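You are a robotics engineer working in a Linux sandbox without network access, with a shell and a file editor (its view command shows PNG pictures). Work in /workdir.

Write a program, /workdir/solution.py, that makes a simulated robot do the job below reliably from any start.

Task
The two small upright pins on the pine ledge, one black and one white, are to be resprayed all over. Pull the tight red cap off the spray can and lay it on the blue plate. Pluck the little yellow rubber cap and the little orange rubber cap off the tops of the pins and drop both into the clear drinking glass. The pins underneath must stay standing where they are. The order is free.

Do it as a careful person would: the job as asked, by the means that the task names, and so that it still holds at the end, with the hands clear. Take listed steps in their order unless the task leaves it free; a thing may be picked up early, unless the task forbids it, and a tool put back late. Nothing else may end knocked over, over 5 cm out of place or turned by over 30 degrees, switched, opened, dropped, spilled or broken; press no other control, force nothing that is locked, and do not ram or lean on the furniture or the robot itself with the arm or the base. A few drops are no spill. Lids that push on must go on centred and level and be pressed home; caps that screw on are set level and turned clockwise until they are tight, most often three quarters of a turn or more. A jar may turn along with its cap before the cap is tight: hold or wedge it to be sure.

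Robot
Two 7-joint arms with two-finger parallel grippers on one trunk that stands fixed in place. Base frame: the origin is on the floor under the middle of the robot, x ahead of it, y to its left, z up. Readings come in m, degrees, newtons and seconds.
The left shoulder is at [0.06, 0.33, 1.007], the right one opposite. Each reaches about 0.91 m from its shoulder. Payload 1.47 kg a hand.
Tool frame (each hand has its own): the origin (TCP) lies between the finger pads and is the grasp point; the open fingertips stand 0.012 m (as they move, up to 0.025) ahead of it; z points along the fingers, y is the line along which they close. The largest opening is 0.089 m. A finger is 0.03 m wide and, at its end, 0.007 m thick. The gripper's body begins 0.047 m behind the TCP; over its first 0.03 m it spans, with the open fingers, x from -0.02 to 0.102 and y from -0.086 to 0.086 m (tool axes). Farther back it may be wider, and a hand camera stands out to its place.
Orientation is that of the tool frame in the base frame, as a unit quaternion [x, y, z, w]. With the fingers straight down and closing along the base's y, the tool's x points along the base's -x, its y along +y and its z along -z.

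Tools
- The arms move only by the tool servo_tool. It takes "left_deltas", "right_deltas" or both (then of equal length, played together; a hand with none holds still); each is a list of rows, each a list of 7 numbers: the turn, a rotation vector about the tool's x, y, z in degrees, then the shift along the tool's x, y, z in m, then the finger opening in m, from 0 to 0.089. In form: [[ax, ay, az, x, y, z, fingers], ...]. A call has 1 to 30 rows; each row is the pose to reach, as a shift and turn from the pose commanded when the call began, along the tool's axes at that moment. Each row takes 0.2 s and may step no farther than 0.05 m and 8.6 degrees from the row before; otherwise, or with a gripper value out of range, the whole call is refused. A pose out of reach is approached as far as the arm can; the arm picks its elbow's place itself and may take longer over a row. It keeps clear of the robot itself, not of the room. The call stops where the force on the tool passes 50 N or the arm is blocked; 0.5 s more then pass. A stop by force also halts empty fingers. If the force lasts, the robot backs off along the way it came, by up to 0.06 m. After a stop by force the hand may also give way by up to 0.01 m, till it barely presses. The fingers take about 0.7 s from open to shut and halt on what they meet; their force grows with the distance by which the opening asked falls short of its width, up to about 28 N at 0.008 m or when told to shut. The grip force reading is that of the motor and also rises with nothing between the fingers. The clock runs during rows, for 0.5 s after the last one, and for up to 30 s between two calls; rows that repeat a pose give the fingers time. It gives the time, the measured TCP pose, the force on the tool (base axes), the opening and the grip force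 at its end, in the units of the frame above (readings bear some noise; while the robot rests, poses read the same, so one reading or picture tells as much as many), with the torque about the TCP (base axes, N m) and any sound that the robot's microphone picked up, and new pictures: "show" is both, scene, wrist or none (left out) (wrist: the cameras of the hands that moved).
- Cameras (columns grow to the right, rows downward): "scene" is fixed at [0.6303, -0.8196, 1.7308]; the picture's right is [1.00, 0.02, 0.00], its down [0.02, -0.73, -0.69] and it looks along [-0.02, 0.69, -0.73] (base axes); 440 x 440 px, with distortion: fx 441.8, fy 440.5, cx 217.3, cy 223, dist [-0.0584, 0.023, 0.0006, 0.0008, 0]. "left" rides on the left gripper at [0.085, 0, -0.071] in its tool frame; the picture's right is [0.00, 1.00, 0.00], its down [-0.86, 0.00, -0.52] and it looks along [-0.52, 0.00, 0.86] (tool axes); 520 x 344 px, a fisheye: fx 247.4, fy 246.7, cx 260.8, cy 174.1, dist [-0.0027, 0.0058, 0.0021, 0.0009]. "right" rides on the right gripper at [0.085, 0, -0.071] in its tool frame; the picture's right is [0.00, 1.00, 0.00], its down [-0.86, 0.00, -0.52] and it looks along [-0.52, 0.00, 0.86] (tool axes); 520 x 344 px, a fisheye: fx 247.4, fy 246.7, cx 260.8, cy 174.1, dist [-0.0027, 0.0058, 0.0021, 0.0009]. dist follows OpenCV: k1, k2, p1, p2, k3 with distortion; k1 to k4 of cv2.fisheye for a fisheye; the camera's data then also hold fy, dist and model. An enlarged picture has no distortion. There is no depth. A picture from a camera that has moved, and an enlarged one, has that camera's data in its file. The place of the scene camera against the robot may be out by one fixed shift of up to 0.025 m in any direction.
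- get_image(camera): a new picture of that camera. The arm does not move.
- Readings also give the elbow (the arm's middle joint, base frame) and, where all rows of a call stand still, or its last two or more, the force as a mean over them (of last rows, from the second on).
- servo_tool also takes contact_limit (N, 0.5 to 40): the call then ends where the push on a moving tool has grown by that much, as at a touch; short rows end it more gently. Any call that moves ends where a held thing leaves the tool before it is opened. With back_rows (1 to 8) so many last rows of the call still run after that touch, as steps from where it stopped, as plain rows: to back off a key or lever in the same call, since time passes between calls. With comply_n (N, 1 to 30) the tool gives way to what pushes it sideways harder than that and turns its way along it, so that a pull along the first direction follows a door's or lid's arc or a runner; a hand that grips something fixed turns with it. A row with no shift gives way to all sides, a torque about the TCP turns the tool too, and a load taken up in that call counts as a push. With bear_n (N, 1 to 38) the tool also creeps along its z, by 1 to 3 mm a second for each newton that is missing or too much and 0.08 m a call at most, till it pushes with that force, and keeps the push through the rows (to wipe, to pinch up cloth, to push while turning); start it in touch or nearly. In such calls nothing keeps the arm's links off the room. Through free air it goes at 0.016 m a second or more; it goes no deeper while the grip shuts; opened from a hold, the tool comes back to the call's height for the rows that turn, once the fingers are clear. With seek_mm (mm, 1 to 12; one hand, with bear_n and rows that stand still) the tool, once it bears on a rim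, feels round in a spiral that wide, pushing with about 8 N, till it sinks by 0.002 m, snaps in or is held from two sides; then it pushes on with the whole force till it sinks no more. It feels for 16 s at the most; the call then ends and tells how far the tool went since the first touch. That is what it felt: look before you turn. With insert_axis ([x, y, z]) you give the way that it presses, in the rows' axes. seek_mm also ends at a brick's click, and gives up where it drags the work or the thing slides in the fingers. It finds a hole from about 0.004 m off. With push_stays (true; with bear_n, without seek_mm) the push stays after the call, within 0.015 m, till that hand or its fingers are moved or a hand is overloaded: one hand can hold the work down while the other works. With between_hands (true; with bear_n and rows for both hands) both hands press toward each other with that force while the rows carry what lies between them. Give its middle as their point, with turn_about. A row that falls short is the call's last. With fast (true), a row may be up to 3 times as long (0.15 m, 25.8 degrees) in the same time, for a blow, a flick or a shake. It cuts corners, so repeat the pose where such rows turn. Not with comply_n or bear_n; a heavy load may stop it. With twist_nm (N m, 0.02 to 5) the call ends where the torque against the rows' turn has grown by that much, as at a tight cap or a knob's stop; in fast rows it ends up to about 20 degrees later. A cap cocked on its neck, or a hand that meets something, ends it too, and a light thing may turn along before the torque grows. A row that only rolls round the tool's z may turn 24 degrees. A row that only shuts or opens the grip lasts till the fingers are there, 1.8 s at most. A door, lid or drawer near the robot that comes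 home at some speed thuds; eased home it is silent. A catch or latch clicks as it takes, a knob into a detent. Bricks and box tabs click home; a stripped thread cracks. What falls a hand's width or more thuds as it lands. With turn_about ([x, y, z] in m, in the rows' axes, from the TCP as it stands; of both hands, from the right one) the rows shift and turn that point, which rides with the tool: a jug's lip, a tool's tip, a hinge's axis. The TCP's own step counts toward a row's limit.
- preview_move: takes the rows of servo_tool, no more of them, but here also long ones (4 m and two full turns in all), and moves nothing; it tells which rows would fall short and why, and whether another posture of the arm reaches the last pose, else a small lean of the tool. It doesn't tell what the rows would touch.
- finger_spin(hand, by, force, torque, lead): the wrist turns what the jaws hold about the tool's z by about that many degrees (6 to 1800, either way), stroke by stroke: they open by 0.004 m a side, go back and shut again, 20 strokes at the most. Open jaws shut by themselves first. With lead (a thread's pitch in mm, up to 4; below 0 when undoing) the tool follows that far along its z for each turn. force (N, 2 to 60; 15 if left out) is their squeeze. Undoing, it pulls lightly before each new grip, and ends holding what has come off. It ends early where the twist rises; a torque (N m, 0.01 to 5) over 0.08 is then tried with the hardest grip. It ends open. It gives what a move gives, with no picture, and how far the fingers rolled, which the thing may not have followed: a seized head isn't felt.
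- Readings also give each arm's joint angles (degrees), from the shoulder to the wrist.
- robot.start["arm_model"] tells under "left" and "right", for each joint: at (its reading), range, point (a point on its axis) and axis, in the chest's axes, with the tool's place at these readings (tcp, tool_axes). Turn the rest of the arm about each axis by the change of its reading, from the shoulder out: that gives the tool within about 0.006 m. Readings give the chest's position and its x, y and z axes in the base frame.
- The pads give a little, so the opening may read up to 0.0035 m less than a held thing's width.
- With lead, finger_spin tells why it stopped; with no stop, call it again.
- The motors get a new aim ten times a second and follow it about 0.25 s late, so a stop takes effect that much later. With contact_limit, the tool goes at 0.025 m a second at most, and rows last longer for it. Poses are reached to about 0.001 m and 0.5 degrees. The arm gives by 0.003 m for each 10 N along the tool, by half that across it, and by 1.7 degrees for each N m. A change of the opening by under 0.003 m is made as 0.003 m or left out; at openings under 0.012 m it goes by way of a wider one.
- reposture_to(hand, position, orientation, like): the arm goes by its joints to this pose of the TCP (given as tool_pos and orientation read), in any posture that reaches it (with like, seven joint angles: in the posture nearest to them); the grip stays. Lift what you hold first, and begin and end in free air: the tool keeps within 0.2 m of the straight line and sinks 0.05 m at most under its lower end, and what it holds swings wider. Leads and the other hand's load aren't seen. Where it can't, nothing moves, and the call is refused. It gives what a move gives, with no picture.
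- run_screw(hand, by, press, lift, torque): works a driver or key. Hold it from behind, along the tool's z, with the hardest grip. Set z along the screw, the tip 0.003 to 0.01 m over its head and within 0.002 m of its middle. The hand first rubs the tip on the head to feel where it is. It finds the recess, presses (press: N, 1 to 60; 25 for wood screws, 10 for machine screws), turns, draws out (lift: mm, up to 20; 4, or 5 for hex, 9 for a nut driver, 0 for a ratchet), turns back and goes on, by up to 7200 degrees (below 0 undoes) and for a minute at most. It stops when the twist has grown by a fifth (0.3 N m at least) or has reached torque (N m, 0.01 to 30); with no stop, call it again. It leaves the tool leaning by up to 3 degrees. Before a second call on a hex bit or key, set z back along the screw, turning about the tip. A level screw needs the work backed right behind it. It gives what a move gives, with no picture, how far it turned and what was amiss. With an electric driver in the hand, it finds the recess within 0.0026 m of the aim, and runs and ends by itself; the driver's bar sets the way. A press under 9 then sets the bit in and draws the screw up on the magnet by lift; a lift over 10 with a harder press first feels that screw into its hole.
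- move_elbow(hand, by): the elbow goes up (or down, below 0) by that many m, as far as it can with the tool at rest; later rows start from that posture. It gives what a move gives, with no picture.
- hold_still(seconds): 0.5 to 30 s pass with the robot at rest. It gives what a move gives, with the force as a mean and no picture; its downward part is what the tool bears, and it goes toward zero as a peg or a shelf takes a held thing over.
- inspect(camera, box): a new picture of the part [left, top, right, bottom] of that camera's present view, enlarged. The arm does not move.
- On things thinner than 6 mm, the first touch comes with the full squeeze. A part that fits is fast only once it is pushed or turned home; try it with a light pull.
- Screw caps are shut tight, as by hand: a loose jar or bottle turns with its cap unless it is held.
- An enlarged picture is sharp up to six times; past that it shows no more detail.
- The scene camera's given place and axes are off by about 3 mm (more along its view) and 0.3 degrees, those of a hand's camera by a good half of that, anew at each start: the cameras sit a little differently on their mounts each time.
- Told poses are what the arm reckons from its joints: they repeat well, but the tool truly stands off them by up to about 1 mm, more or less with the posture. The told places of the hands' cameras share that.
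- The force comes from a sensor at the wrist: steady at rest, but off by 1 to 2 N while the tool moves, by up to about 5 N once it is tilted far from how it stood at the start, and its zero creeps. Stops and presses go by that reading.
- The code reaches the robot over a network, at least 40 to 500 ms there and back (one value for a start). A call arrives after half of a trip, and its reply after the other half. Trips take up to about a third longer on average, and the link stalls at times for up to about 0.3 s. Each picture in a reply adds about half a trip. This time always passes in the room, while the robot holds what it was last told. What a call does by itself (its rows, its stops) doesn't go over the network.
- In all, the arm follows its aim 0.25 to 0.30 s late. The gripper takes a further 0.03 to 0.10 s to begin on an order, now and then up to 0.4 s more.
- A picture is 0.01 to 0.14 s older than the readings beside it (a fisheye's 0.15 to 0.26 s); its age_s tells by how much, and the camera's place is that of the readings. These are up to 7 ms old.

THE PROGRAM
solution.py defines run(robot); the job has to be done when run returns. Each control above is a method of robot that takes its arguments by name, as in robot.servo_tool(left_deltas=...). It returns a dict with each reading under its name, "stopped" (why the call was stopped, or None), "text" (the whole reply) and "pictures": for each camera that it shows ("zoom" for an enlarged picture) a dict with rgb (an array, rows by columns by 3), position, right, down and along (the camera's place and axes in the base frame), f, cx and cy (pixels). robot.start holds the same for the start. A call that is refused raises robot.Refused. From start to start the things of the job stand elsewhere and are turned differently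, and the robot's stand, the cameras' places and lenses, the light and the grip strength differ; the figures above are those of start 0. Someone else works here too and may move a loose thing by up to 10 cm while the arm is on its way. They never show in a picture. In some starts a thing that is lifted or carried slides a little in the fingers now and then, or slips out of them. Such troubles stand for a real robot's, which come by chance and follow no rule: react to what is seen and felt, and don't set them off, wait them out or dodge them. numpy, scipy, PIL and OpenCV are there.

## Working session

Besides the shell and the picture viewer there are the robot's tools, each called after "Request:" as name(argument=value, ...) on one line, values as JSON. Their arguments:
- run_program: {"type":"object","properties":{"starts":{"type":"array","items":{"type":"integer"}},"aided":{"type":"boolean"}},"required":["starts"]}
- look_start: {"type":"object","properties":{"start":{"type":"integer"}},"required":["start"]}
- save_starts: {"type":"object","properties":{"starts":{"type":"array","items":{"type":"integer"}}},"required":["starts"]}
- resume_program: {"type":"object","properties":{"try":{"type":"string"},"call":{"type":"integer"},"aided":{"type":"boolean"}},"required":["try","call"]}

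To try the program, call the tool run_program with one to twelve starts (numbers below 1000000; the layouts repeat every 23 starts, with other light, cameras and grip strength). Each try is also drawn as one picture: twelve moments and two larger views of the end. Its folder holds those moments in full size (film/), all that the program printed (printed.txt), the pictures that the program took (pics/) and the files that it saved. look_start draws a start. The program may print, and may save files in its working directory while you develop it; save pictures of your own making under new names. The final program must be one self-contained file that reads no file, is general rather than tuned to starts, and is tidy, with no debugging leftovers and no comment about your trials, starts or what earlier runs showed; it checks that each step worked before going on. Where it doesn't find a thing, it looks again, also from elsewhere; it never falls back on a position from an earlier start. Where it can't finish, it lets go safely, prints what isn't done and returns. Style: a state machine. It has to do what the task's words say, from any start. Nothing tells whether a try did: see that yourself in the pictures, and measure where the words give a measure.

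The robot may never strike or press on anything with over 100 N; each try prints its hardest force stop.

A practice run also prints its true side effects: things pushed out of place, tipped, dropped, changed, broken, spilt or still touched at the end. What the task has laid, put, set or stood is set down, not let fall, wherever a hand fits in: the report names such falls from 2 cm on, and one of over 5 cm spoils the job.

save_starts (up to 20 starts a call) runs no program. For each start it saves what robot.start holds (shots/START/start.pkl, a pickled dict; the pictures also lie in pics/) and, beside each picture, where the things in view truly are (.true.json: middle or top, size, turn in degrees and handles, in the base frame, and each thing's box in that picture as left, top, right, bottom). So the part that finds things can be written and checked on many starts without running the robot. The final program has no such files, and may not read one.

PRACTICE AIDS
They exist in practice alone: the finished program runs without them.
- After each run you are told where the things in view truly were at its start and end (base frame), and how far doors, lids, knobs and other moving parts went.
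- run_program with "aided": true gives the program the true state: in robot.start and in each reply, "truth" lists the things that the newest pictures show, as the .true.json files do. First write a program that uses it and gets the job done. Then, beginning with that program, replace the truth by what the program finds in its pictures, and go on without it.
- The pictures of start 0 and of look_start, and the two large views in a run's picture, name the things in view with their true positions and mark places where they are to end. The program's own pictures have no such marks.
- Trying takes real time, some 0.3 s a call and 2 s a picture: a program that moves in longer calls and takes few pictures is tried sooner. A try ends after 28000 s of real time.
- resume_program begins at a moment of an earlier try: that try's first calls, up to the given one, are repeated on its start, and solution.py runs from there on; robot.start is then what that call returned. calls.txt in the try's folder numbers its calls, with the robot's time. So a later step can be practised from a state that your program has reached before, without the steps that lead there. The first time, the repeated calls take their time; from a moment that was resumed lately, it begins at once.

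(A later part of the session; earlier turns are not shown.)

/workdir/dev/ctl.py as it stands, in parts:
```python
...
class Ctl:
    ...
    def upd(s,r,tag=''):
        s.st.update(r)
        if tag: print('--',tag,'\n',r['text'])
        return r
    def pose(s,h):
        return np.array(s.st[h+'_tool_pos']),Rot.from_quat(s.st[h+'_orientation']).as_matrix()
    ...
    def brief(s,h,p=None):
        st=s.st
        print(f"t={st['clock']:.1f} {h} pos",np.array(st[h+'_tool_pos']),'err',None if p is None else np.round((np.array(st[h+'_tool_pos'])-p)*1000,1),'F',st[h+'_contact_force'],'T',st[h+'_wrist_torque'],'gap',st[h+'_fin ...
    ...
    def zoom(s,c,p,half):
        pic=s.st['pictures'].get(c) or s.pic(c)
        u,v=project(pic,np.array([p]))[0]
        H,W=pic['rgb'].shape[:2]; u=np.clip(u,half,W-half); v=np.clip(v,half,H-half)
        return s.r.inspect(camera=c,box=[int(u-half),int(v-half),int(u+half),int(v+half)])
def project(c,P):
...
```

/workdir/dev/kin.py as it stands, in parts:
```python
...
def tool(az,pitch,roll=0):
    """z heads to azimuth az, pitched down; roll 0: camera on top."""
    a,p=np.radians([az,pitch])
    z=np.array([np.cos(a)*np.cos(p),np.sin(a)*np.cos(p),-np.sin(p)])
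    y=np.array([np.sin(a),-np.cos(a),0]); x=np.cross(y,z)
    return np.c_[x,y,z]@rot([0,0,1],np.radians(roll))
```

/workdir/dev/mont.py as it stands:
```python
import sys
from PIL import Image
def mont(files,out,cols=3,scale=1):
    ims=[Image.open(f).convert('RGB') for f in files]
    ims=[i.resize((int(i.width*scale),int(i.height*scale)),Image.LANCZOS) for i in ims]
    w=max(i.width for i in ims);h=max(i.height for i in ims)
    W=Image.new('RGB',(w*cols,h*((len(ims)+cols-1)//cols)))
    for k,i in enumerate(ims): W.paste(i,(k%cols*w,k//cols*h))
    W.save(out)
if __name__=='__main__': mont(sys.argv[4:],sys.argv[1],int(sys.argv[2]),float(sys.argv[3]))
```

View /workdir/runs/006_start0/film.png

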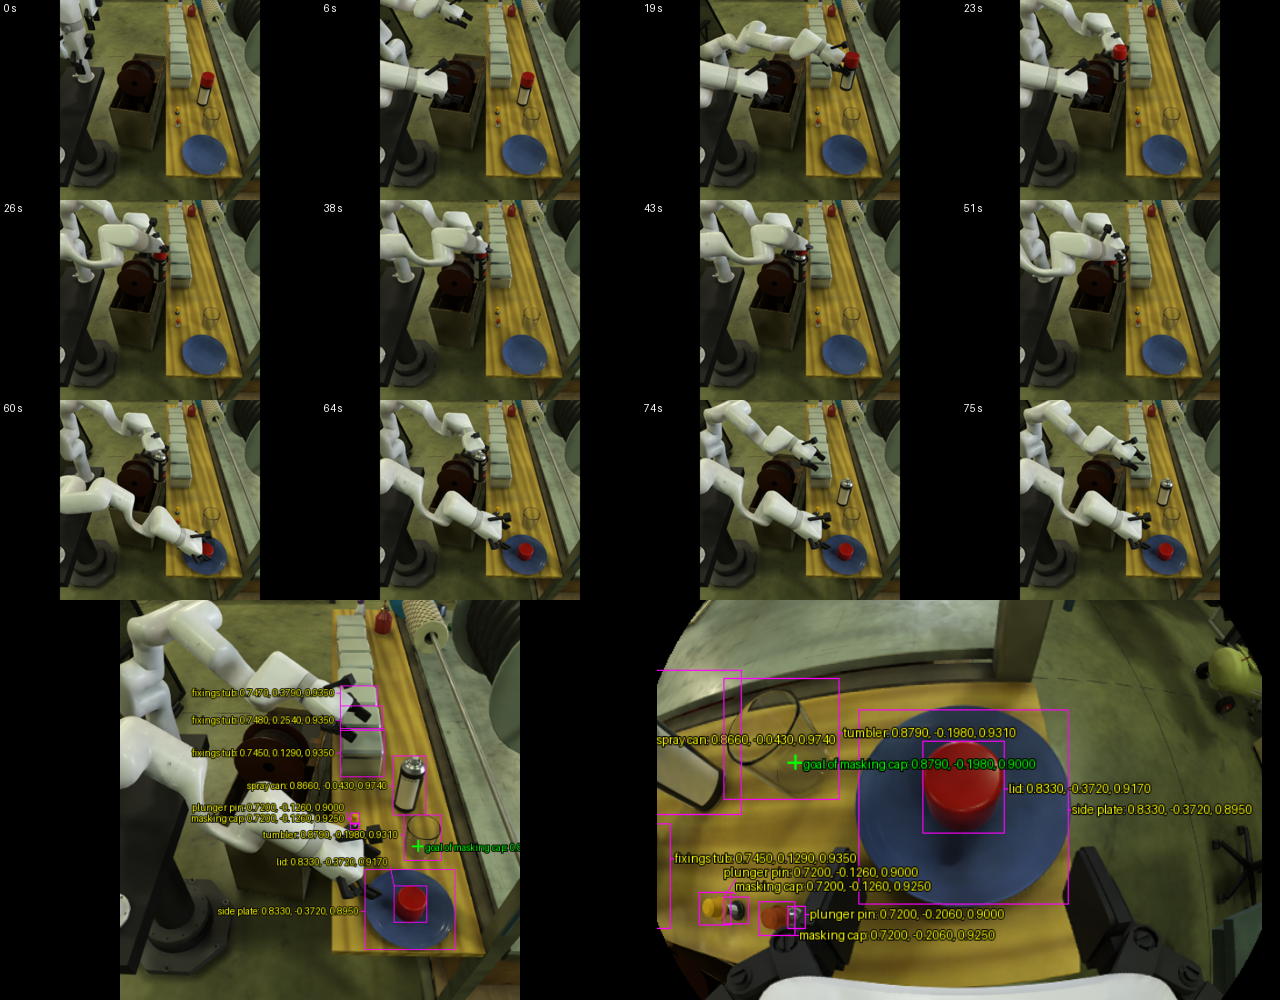

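```bash
cd /workdir; R=runs/006_start0/pics; python3 dev/mont.py pics/a.png 3 0.9 $R/008_left.png $R/014_right.png $R/016_right.png $R/032_right.png $R/033_right.png $R/038_left.png $R/035_zoom.png  $R/037_zoom.png $R/039_zoom.png
```

```text
(no output)
```

View /workdir/pics/a.png

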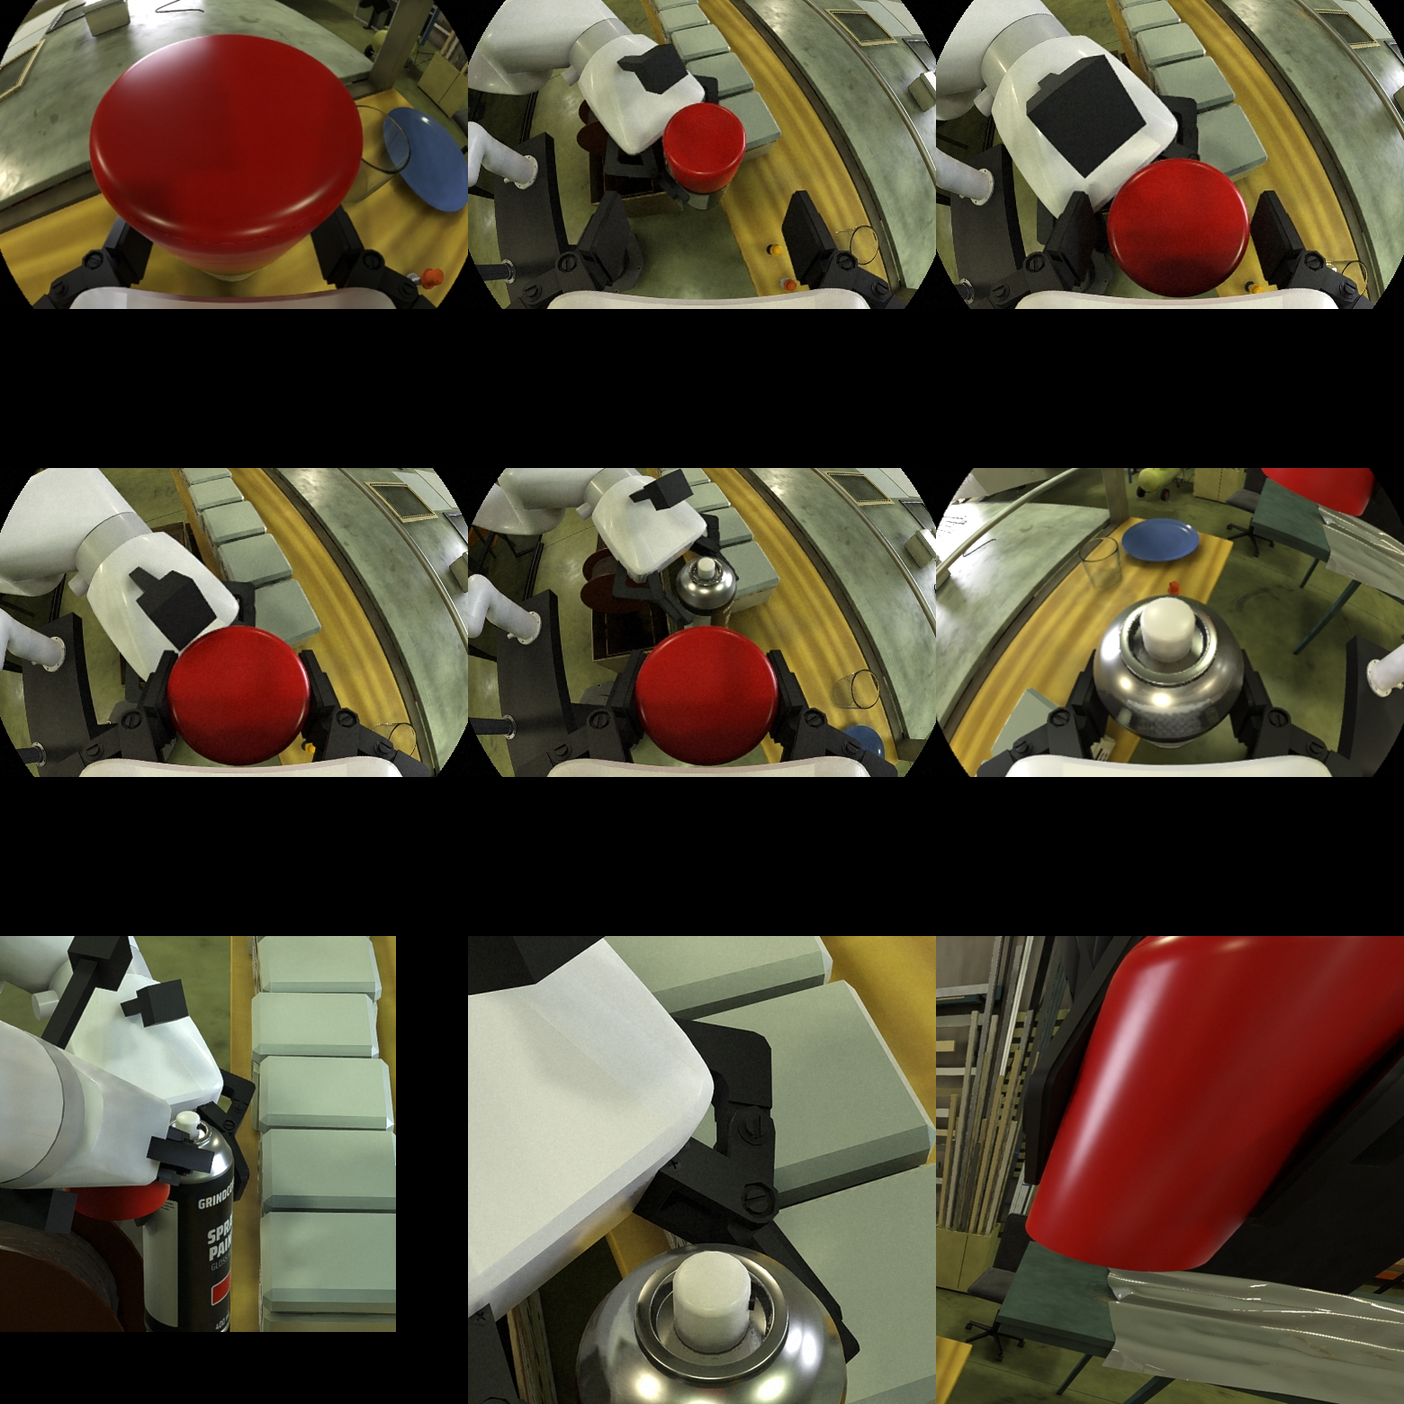

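```bash
cd /workdir
cat > dev/ov.py <<'E'
exec(open('dev/kin.py').read()); exec(open('dev/ctl.py').read())
import cv2,json
def load(f):
    c=json.load(open(f+'.json')); c['rgb']=cv2.imread(f+'.png')[...,::-1]
    for k in('position','right','down','along'): c[k]=np.array(c[k])
    return c
def draw(im,c,P,col,s):
    uv=project(c,P)*s+(s-1)/2
    cv2.polylines(im,[np.int32(uv*16)],False,col,1,cv2.LINE_AA,4)
def seg(*pts):
    return np.vstack([np.linspace(a,b,30) for a,b in zip(pts[:-1],pts[1:])])
if __name__=='__main__':
  ims=[]
  for f,sh in (('runs/003_start0/pics/005_right',0),('runs/003_start0/pics/006_left',0),('shots/0/pics/000_scene',[0.0073,-0.0087,-0.0084]),('shots/15/pics/000_scene',0)):
    c=load(f); c['position']=c['position']+sh; s=1.8
    im=cv2.resize(c['rgb'],None,fx=s,fy=s,interpolation=cv2.INTER_CUBIC)
    o=np.array([-0.05,0,0]) if '15' in f else 0
    draw(im,c,seg([0.67,1.1,.885],[0.67,-0.5,.885],[0.99,-0.5,.885],[0.99,1.1,.885])+o,(255,0,255),s)
    t=np.linspace(0,2*np.pi,60)
    for y in(-0.04,-0.31): draw(im,c,np.c_[1.012+0.15*np.cos(t),y+0*t,1.425+0.15*np.sin(t)]+o,(0,255,255),s)
    draw(im,c,seg([1.012,-0.5,1.10],[1.012,0.6,1.10])+o,(255,0,0),s)
    draw(im,c,seg([1.012,-0.5,0.885],[1.012,-0.5,1.6])+o,(255,0,0),s)
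    cv2.imwrite(f'pics/o{len(ims)}.png',im[...,::-1]); ims.append(1)
E
python3 dev/ov.py; python3 dev/mont.py pics/a.png 2 0.9 pics/o0.png pics/o1.png pics/o2.png pics/o3.png
```

```text
(no output)
```

View /workdir/pics/a.png

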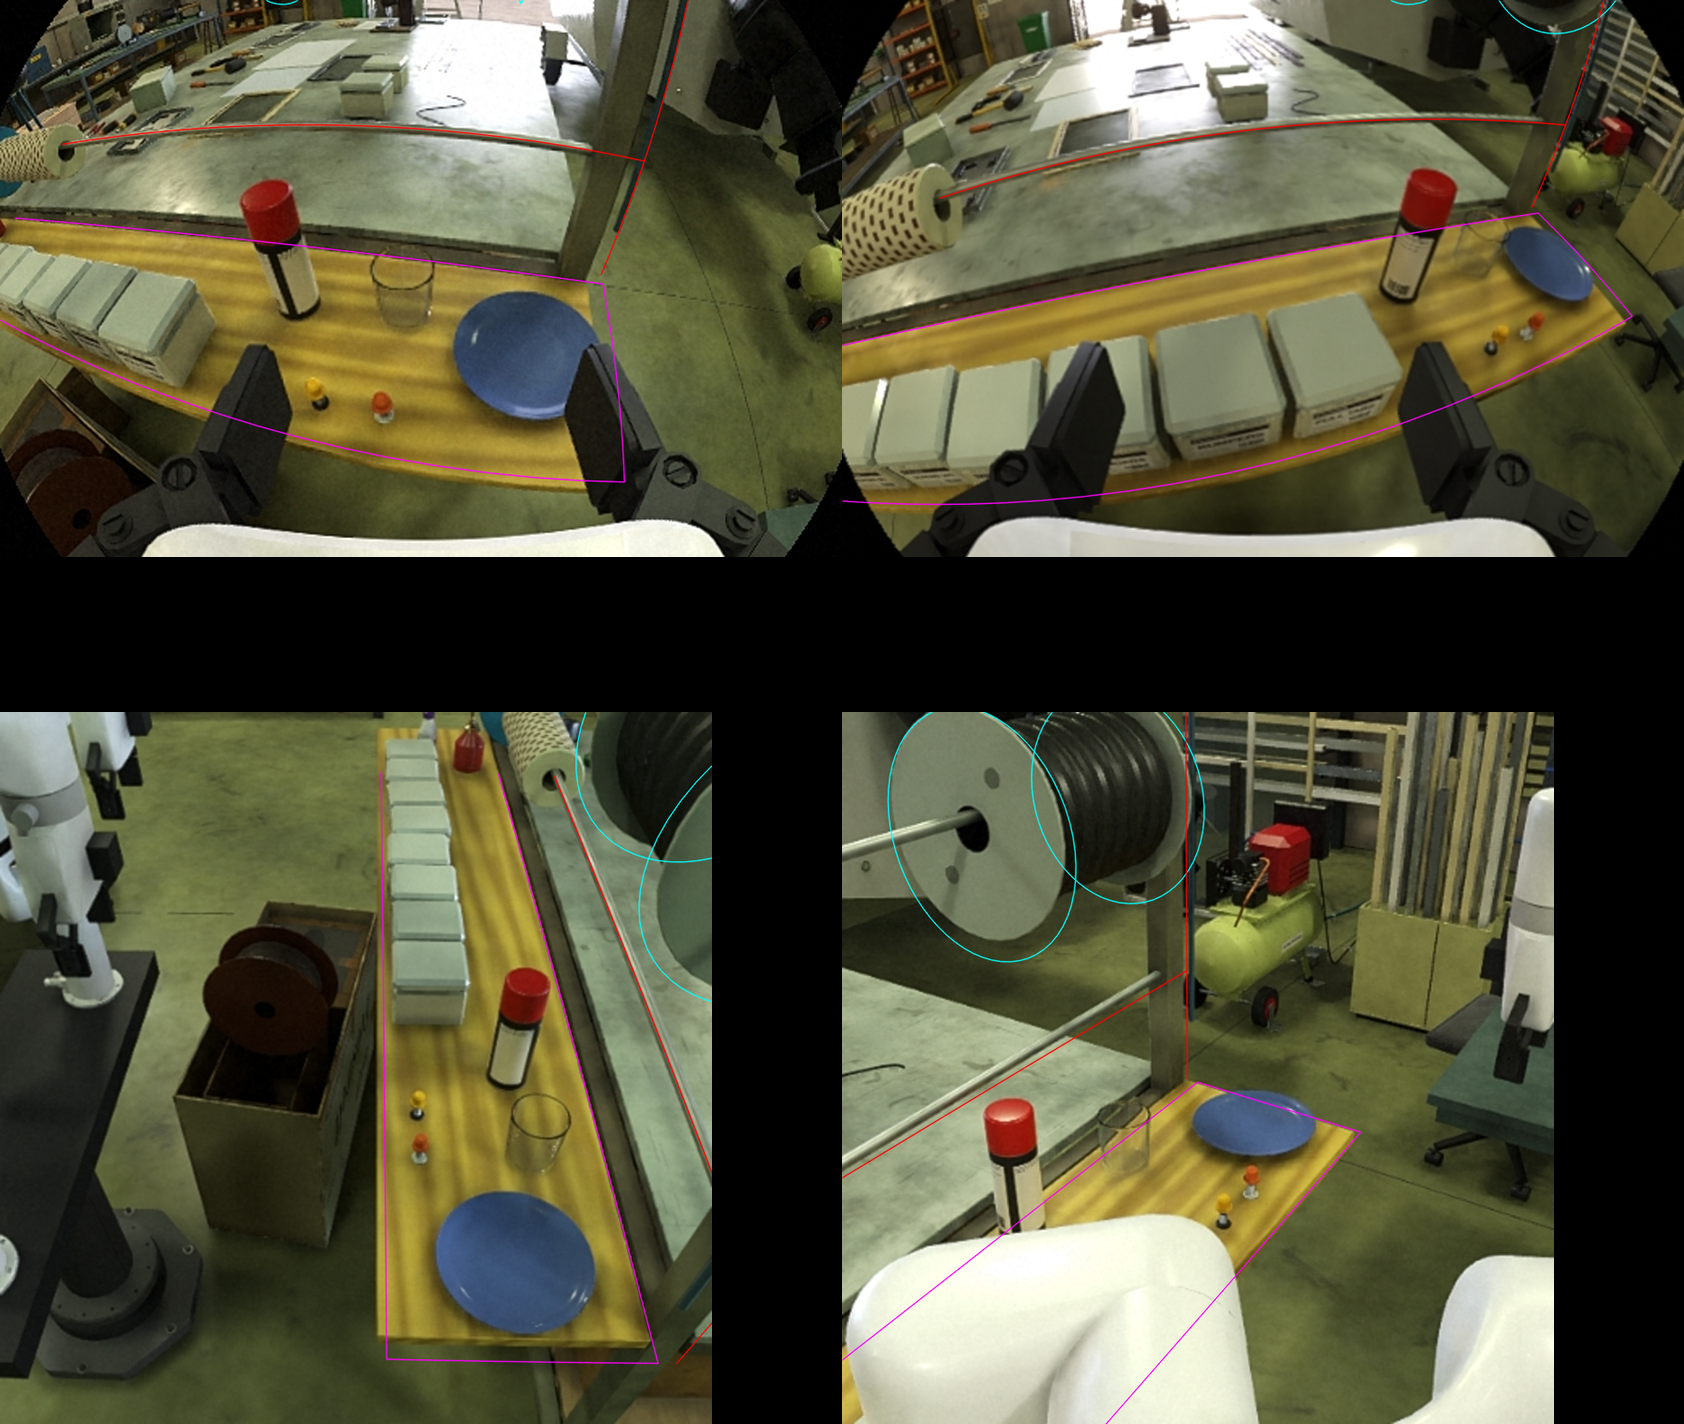

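```bash
cd /workdir
cat > dev/e4.py <<'E'
def run(robot):
    c=Ctl(robot)
    def path(h,P,step=0.04):
        P=np.array(P,float); S=[]
        for a,b in zip(P[:-1],P[1:]):
            n=int(np.ceil(max(np.linalg.norm(b[:3]-a[:3])/step,np.linalg.norm(b[3:]-a[3:])/8,1)))
            S+=[a+(b-a)*k/n for k in range(1,n+1)]
        for i in range(0,len(S),30):
            p0,R0=c.pose(h)
            rows=[[*Rot.from_matrix(R0.T@tool(*s[3:])).as_rotvec(degrees=True),*(R0.T@(s[:3]-p0)),0.089] for s in S[i:i+30]]
            c.upd(robot.servo_tool(**{h+'_deltas':[[float(x) for x in r] for r in rows]})); c.brief(h,S[i:i+30][-1][:3])
    out={'truth':robot.start['truth'],'pics':[]}
    for h,sg in(('right',-1),('left',1)):
        m=robot.start['arm_model'][h]; az=180*np.sign(m['at'][6]*m['axis'][6][2])
        p,_=c.pose(h)
        path(h,[[*p,az,90],[0.38,sg*0.27,1.22,-sg*10,90],[0.48,sg*0.25,1.22,-sg*12,30]])
    for h in('right','left'):
        robot.hold_still(seconds=0.5)
        r=robot.get_image(camera=h); out['pics'].append((h,r['pictures'][h],r['truth']))
    T={t['name']:t for t in robot.start['truth']}
    c.st['pictures']={h:p for h,p,_ in out['pics']}
    for n,half in(('tumbler',50),):
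        r=c.zoom('right',T[n]['centre'],half); out['pics'].append(('zoom',r['pictures']['zoom'],r['truth']))
    P=np.mean([t['centre'] for t in robot.start['truth'] if t['name']=='plunger pin'],0)
    r=c.zoom('right',P,50); out['pics'].append(('zoom',r['pictures']['zoom'],r['truth']))
    pickle.dump(out,open('survey.pkl','wb'))
E
cat dev/kin.py dev/ctl.py dev/e4.py > solution.py
```

```text
(no output)
```

Request:
run_program(starts=[2,8,9], aided=true)

```text
start 2: the program ran to its end; ended at 19 s after 9 calls; force stops 0; side effects: none; picture: runs/007_start2/film.png
truly, at the start (base frame, m): spray can middle [0.74, 0.049, 0.974], turned 114.0 degrees; side plate middle [0.897, -0.418, 0.895], turned -110.0 degrees; masking cap middle [0.72, -0.077, 0.925], turned -180.0 degrees; tumbler middle [0.873, -0.13, 0.931], turned -164.0 degrees; masking cap middle [0.72, -0.157, 0.925], turned -180.0 degrees; plunger pin middle [0.72, -0.077, 0.9], turned -180.0 degrees; plunger pin middle [0.72, -0.157, 0.9], turned -180.0 degrees
truly, at the end (base frame, m): spray can middle [0.74, 0.049, 0.974], turned 114.0 degrees; side plate middle [0.897, -0.418, 0.895], turned -110.0 degrees; masking cap middle [0.72, -0.077, 0.925], turned -180.0 degrees; tumbler middle [0.873, -0.13, 0.931], turned -164.0 degrees; masking cap middle [0.72, -0.157, 0.925], turned -180.0 degrees; plunger pin middle [0.72, -0.077, 0.9], turned -180.0 degrees; plunger pin middle [0.72, -0.157, 0.9], turned -180.0 degrees; lid middle [0.74, 0.049, 1.058], turned 114.0 degrees; fixings tub middle [0.748, 0.303, 0.935], turned -90.0 degrees; fixings tub middle [0.745, 0.178, 0.935], turned -90.0 degrees; fixings tub middle [0.747, 0.428, 0.935], turned -91.0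 degrees
t=6.7 right pos [ 0.48   -0.2499  1.2204] err [0.  0.1 0.4] F [-0.2, 0.9, -0.5] T [-0.07, -0.09, -0.12] gap 0.0888 gf 0.0 q [22.4, -46.6, -10.0, 143.4, -17.0, 23.1, 11.2] stop None
t=13.6 left pos [0.4548 0.2545 1.2198] err [-0.2 -0.5 -0.2] F [0.3, 0.0, 0.3] T [-0.01, 0.03, -0.02] gap 0.0888 gf 0.0 q [-2.2, -44.6, 8.0, 132.2, 13.1, 47.9, -10.7] stop None
t=14.9 left pos [0.48   0.2509 1.2209] err [0.  0.9 0.9] F [-0.2, 0.5, 0.1] T [-0.04, -0.02, -0.08] gap 0.0888 gf 0.1 q [1.7, -46.3, 7.5, 143.5, 17.9, 23.0, -14.1] stop None

start 8: the program ran to its end; ended at 16 s after 8 calls; force stops 0; side effects: none; picture: runs/007_start8/film.png
truly, at the start (base frame, m): spray can middle [0.922, 0.243, 0.974], turned -167.0 degrees; side plate middle [0.814, -0.314, 0.895], turned 2.0 degrees; masking cap middle [0.751, -0.01, 0.925], turned 180.0 degrees; tumbler middle [0.839, -0.011, 0.931], turned 10.0 degrees; masking cap middle [0.751, -0.09, 0.925], turned 180.0 degrees; plunger pin middle [0.751, -0.01, 0.9], turned 180.0 degrees; plunger pin middle [0.751, -0.09, 0.9], turned 180.0 degrees
truly, at the end (base frame, m): spray can middle [0.922, 0.243, 0.974], turned -167.0 degrees; side plate middle [0.814, -0.314, 0.895], turned 2.0 degrees; masking cap middle [0.751, -0.01, 0.925], turned 180.0 degrees; tumbler middle [0.839, -0.011, 0.931], turned 10.0 degrees; masking cap middle [0.751, -0.09, 0.925], turned 180.0 degrees; plunger pin middle [0.751, -0.01, 0.9], turned 180.0 degrees; plunger pin middle [0.751, -0.09, 0.9], turned 180.0 degrees; fixings tub middle [0.776, 0.245, 0.935], turned -90.0 degrees; fixings tub middle [0.779, 0.37, 0.935], turned -90.0 degrees
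t=6.6 right pos [ 0.4801 -0.2497  1.2207] err [0.1 0.3 0.7] F [0.7, -0.4, 0.8] T [0.02, 0.15, 0.09] gap 0.0888 gf 0.0 q [20.7, -46.4, -8.5, 143.6, -14.5, 22.7, 9.4] stop None
t=13.2 left pos [0.4797 0.2504 1.2202] err [-0.3  0.4  0.2] F [0.5, 0.0, -0.1] T [0.04, 0.06, 0.02] gap 0.0888 gf 0.1 q [24.9, -46.9, -12.0, 143.2, -21.6, 23.9, 14.8] stop None

start 9: the program ran to its end; ended at 16 s after 8 calls; force stops 0; side effects: none; picture: runs/007_start9/film.png
truly, at the start (base frame, m): spray can middle [0.628, 0.103, 0.974], turned -68.0 degrees; side plate middle [0.743, -0.109, 0.895], turned 13.0 degrees; masking cap middle [0.57, 0.028, 0.925], turned 180.0 degrees; tumbler middle [0.77, 0.137, 0.931], turned -160.0 degrees; masking cap middle [0.57, -0.052, 0.925], turned 180.0 degrees; plunger pin middle [0.57, 0.028, 0.9], turned 180.0 degrees; plunger pin middle [0.57, -0.052, 0.9], turned 180.0 degrees; lid middle [0.628, 0.103, 1.058], turned -68.0 degrees; fixings tub middle [0.595, 0.283, 0.935], turned -90.0 degrees
truly, at the end (base frame, m): spray can middle [0.628, 0.103, 0.974], turned -68.0 degrees; side plate middle [0.743, -0.109, 0.895], turned 13.0 degrees; masking cap middle [0.57, 0.028, 0.925], turned 180.0 degrees; tumbler middle [0.77, 0.137, 0.931], turned -160.0 degrees; masking cap middle [0.57, -0.052, 0.925], turned 180.0 degrees; plunger pin middle [0.57, 0.028, 0.9], turned 180.0 degrees; plunger pin middle [0.57, -0.052, 0.9], turned 180.0 degrees; lid middle [0.628, 0.103, 1.058], turned -68.0 degrees; fixings tub middle [0.595, 0.283, 0.935], turned -90.0 degrees; fixings tub middle [0.598, 0.408, 0.935], turned -90.0 degrees; fixings tub middle [0.597, 0.533, 0.935], turned -91.0 degrees
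t=6.6 right pos [ 0.4797 -0.25    1.2203] err [-0.3  0.   0.3] F [0.6, -0.1, 0.7] T [0.0, 0.12, 0.04] gap 0.0888 gf 0.0 q [2.3, -46.2, 6.9, 143.4, 17.6, 23.3, -14.2] stop None
t=13.2 left pos [0.4795 0.2503 1.2205] err [-0.5  0.3  0.5] F [1.0, -1.5, -0.2] T [0.09, 0.03, 0.16] gap 0.0888 gf 0.1 q [15.5, -46.2, -4.2, 143.8, -5.5, 22.3, 2.7] stop None
```

```bash
cd /workdir; python3 dev/mont.py pics/a.png 4 0.85 $(for s in 2 8 9; do ls runs/007_start$s/pics/*.png | grep -v 000_; done)
```

```text
(no output)
```

View /workdir/pics/a.png

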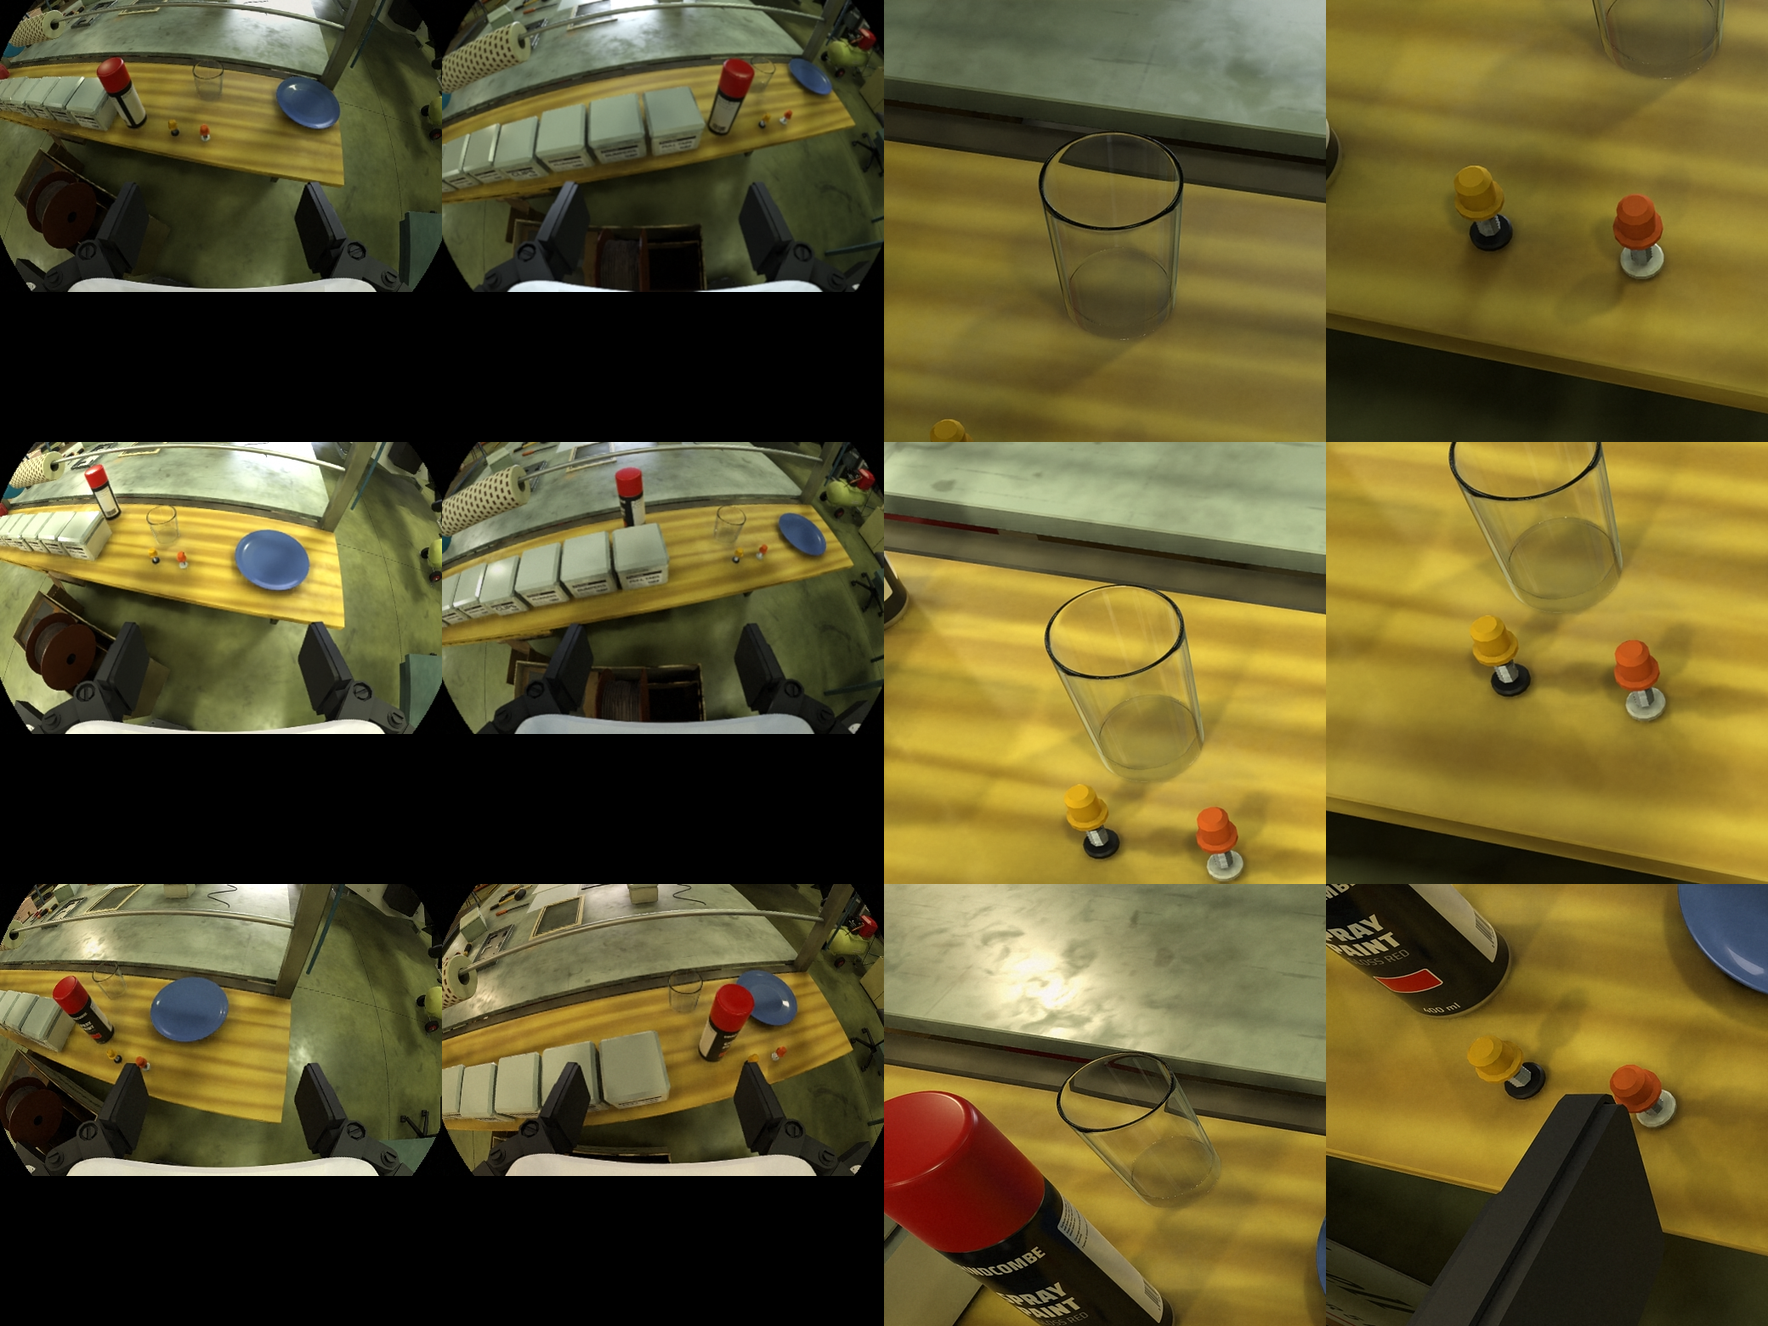

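```bash
cd /workdir
cat > dev/col.py <<'E'
exec(open('dev/ov.py').read().split("if __name__")[0])
def samp(c,P):
    uv=project(c,P); H,W=c['rgb'].shape[:2]
    ok=(uv[:,0]>2)&(uv[:,0]<W-3)&(uv[:,1]>2)&(uv[:,1]<H-3)
    uv=np.round(uv[ok]).astype(int); return c['rgb'][uv[:,1],uv[:,0]].astype(float)
def hs(p):
    if len(p)==0: return '      -       '
    m=np.median(p,0); h=cv2.cvtColor(np.float32(m/255)[None,None],cv2.COLOR_RGB2HSV)[0,0]
    return f'{h[0]:4.0f} {h[1]:.2f} {h[2]:.2f}'
for s in range(0,32):
    T=json.load(open(f'shots/{s}/pics/000_scene.true.json'))['things']
    pins=sorted([t['centre'] for t in T if t['name']=='plunger pin']); fx=pins[0][0]-0.06
    o=f'{s:2d}'
    for cam in('right','left'):
        c=load(f'shots/{s}/pics/000_{cam}'); y0=c['position'][1]
        g=lambda x0,x1,y0,y1,z:np.array([[x,y,z] for x in np.linspace(x0,x1,9) for y in np.linspace(y0,y1,15)])
        im=c['rgb']
        o+=' | pine'+hs(samp(c,g(fx+0.15,fx+0.31,y0-0.15,y0+0.15,0.885)))+' floor'+hs(im[60:170,130:230].reshape(-1,3))+' wh'+hs(im[335:,200:320].reshape(-1,3))
    print(o)
E
python3 dev/col.py
```

```text
 0 | pine  42 0.44 0.65 floor  68 0.41 0.36 wh  62 0.16 0.46 | pine  59 0.34 0.57 floor  66 0.42 0.35 wh  51 0.20 0.50
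 1 | pine  46 0.52 0.65 floor  67 0.43 0.40 wh  60 0.17 0.57 | pine  67 0.29 0.67 floor  67 0.42 0.40 wh 207 0.08 0.88
 2 | pine  48 0.28 0.71 floor  72 0.42 0.38 wh  84 0.11 0.58 | pine  82 0.19 0.57 floor  43 0.52 0.11 wh 131 0.03 0.64
 3 | pine  51 0.28 0.63 floor  71 0.40 0.33 wh  78 0.15 0.44 | pine  62 0.20 0.60 floor  39 0.50 0.13 wh  60 0.10 0.47
 4 | pine  46 0.46 0.67 floor  69 0.41 0.39 wh  57 0.17 0.54 | pine  63 0.28 0.58 floor  68 0.42 0.35 wh  64 0.15 0.37
 5 | pine  44 0.51 0.73 floor  64 0.41 0.43 wh  57 0.17 0.48 | pine  87 0.17 0.65 floor  73 0.41 0.39 wh  80 0.18 0.47
 6 | pine  48 0.52 0.68 floor  73 0.41 0.45 wh  76 0.23 0.44 | pine  81 0.22 0.58 floor  71 0.43 0.34 wh  70 0.19 0.53
 7 | pine  46 0.38 0.66 floor  70 0.41 0.39 wh  69 0.19 0.40 | pine  82 0.19 0.55 floor  43 0.50 0.11 wh  74 0.14 0.36
 8 | pine  46 0.50 0.82 floor  66 0.41 0.54 wh  87 0.10 0.79 | pine  61 0.44 0.60 floor  66 0.43 0.36 wh  58 0.19 0.57
 9 | pine  43 0.08 0.36 floor  65 0.45 0.40 wh  48 0.43 0.45 | pine  44 0.65 0.69 floor  57 0.49 0.37 wh  43 0.34 0.69
10 | pine  50 0.33 0.69 floor  74 0.41 0.40 wh  60 0.19 0.54 | pine  81 0.19 0.60 floor  70 0.41 0.36 wh  68 0.16 0.37
11 | pine  51 0.31 0.75 floor  71 0.42 0.40 wh   0 0.00 1.00 | pine  71 0.23 0.62 floor  62 0.47 0.34 wh  65 0.13 0.38
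12 | pine  45 0.55 0.69 floor  64 0.42 0.43 wh  56 0.19 0.64 | pine  67 0.31 0.65 floor  70 0.42 0.39 wh  43 0.28 0.41
13 | pine  45 0.36 0.65 floor  70 0.36 0.38 wh 203 0.03 0.73 | pine  83 0.22 0.56 floor  71 0.38 0.35 wh  87 0.10 0.37
14 | pine  47 0.36 0.56 floor  74 0.38 0.32 wh  66 0.14 0.42 | pine  66 0.37 0.56 floor  69 0.41 0.34 wh  56 0.15 0.43
15 | pine  47 0.53 0.65 floor  74 0.41 0.46 wh  76 0.17 0.64 | pine  87 0.17 0.80 floor  43 0.49 0.20 wh  66 0.25 0.45
16 | pine  46 0.45 0.77 floor  67 0.43 0.45 wh  56 0.24 0.45 | pine  68 0.27 0.62 floor  68 0.45 0.33 wh  57 0.19 0.38
17 | pine  47 0.54 0.66 floor  71 0.40 0.47 wh  66 0.24 0.47 | pine  46 0.65 0.70 floor  64 0.45 0.42 wh  60 0.20 0.51
18 | pine  44 0.38 0.72 floor  66 0.45 0.37 wh  60 0.21 0.35 | pine  77 0.21 0.58 floor  39 0.59 0.13 wh  63 0.30 0.26
19 | pine  48 0.36 0.70 floor  71 0.41 0.40 wh  88 0.13 0.40 | pine  78 0.25 0.73 floor  67 0.42 0.41 wh  74 0.15 0.45
20 | pine  44 0.52 0.71 floor  64 0.42 0.45 wh  57 0.18 0.68 | pine  64 0.23 0.57 floor  65 0.44 0.35 wh  57 0.23 0.40
21 | pine  41 0.33 0.80 floor  63 0.41 0.45 wh  60 0.12 0.43 | pine  68 0.20 0.62 floor  33 0.57 0.14 wh  55 0.21 0.45
22 | pine  62 0.21 0.59 floor  81 0.36 0.31 wh 147 0.09 0.46 | pine  83 0.20 0.64 floor  67 0.39 0.33 wh  72 0.11 0.53
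23 | pine  41 0.50 0.69 floor  60 0.44 0.44 wh  53 0.26 0.43 | pine  51 0.39 0.60 floor  62 0.43 0.37 wh  48 0.19 0.61
24 | pine  42 0.43 0.66 floor  66 0.43 0.39 wh 120 0.02 0.93 | pine  73 0.25 0.66 floor  68 0.42 0.40 wh 240 0.00 0.99
25 | pine  48 0.38 0.76 floor  73 0.42 0.44 wh  63 0.22 0.35 | pine  75 0.24 0.57 floor  33 0.64 0.11 wh  67 0.23 0.31
26 | pine  47 0.47 0.56 floor  68 0.43 0.33 wh  83 0.12 0.44 | pine  65 0.36 0.64 floor  74 0.41 0.38 wh  90 0.14 0.45
27 | pine  51 0.40 0.64 floor  76 0.41 0.40 wh  64 0.22 0.52 | pine  57 0.39 0.72 floor  68 0.44 0.35 wh  52 0.25 0.64
28 | pine  47 0.43 0.58 floor  71 0.40 0.33 wh  88 0.21 0.32 | pine  67 0.25 0.54 floor  35 0.63 0.11 wh  81 0.19 0.28
29 | pine  45 0.41 0.70 floor  70 0.42 0.39 wh  60 0.18 0.61 | pine  67 0.28 0.59 floor  63 0.46 0.31 wh  52 0.22 0.42
30 | pine  46 0.39 0.59 floor  71 0.41 0.36 wh  74 0.14 0.36 | pine  93 0.21 0.61 floor  78 0.40 0.36 wh 105 0.13 0.35
31 | pine  45 0.46 0.61 floor  68 0.42 0.35 wh  79 0.15 0.42 | pine  75 0.21 0.68 floor  31 0.73 0.15 wh  63 0.26 0.35
```

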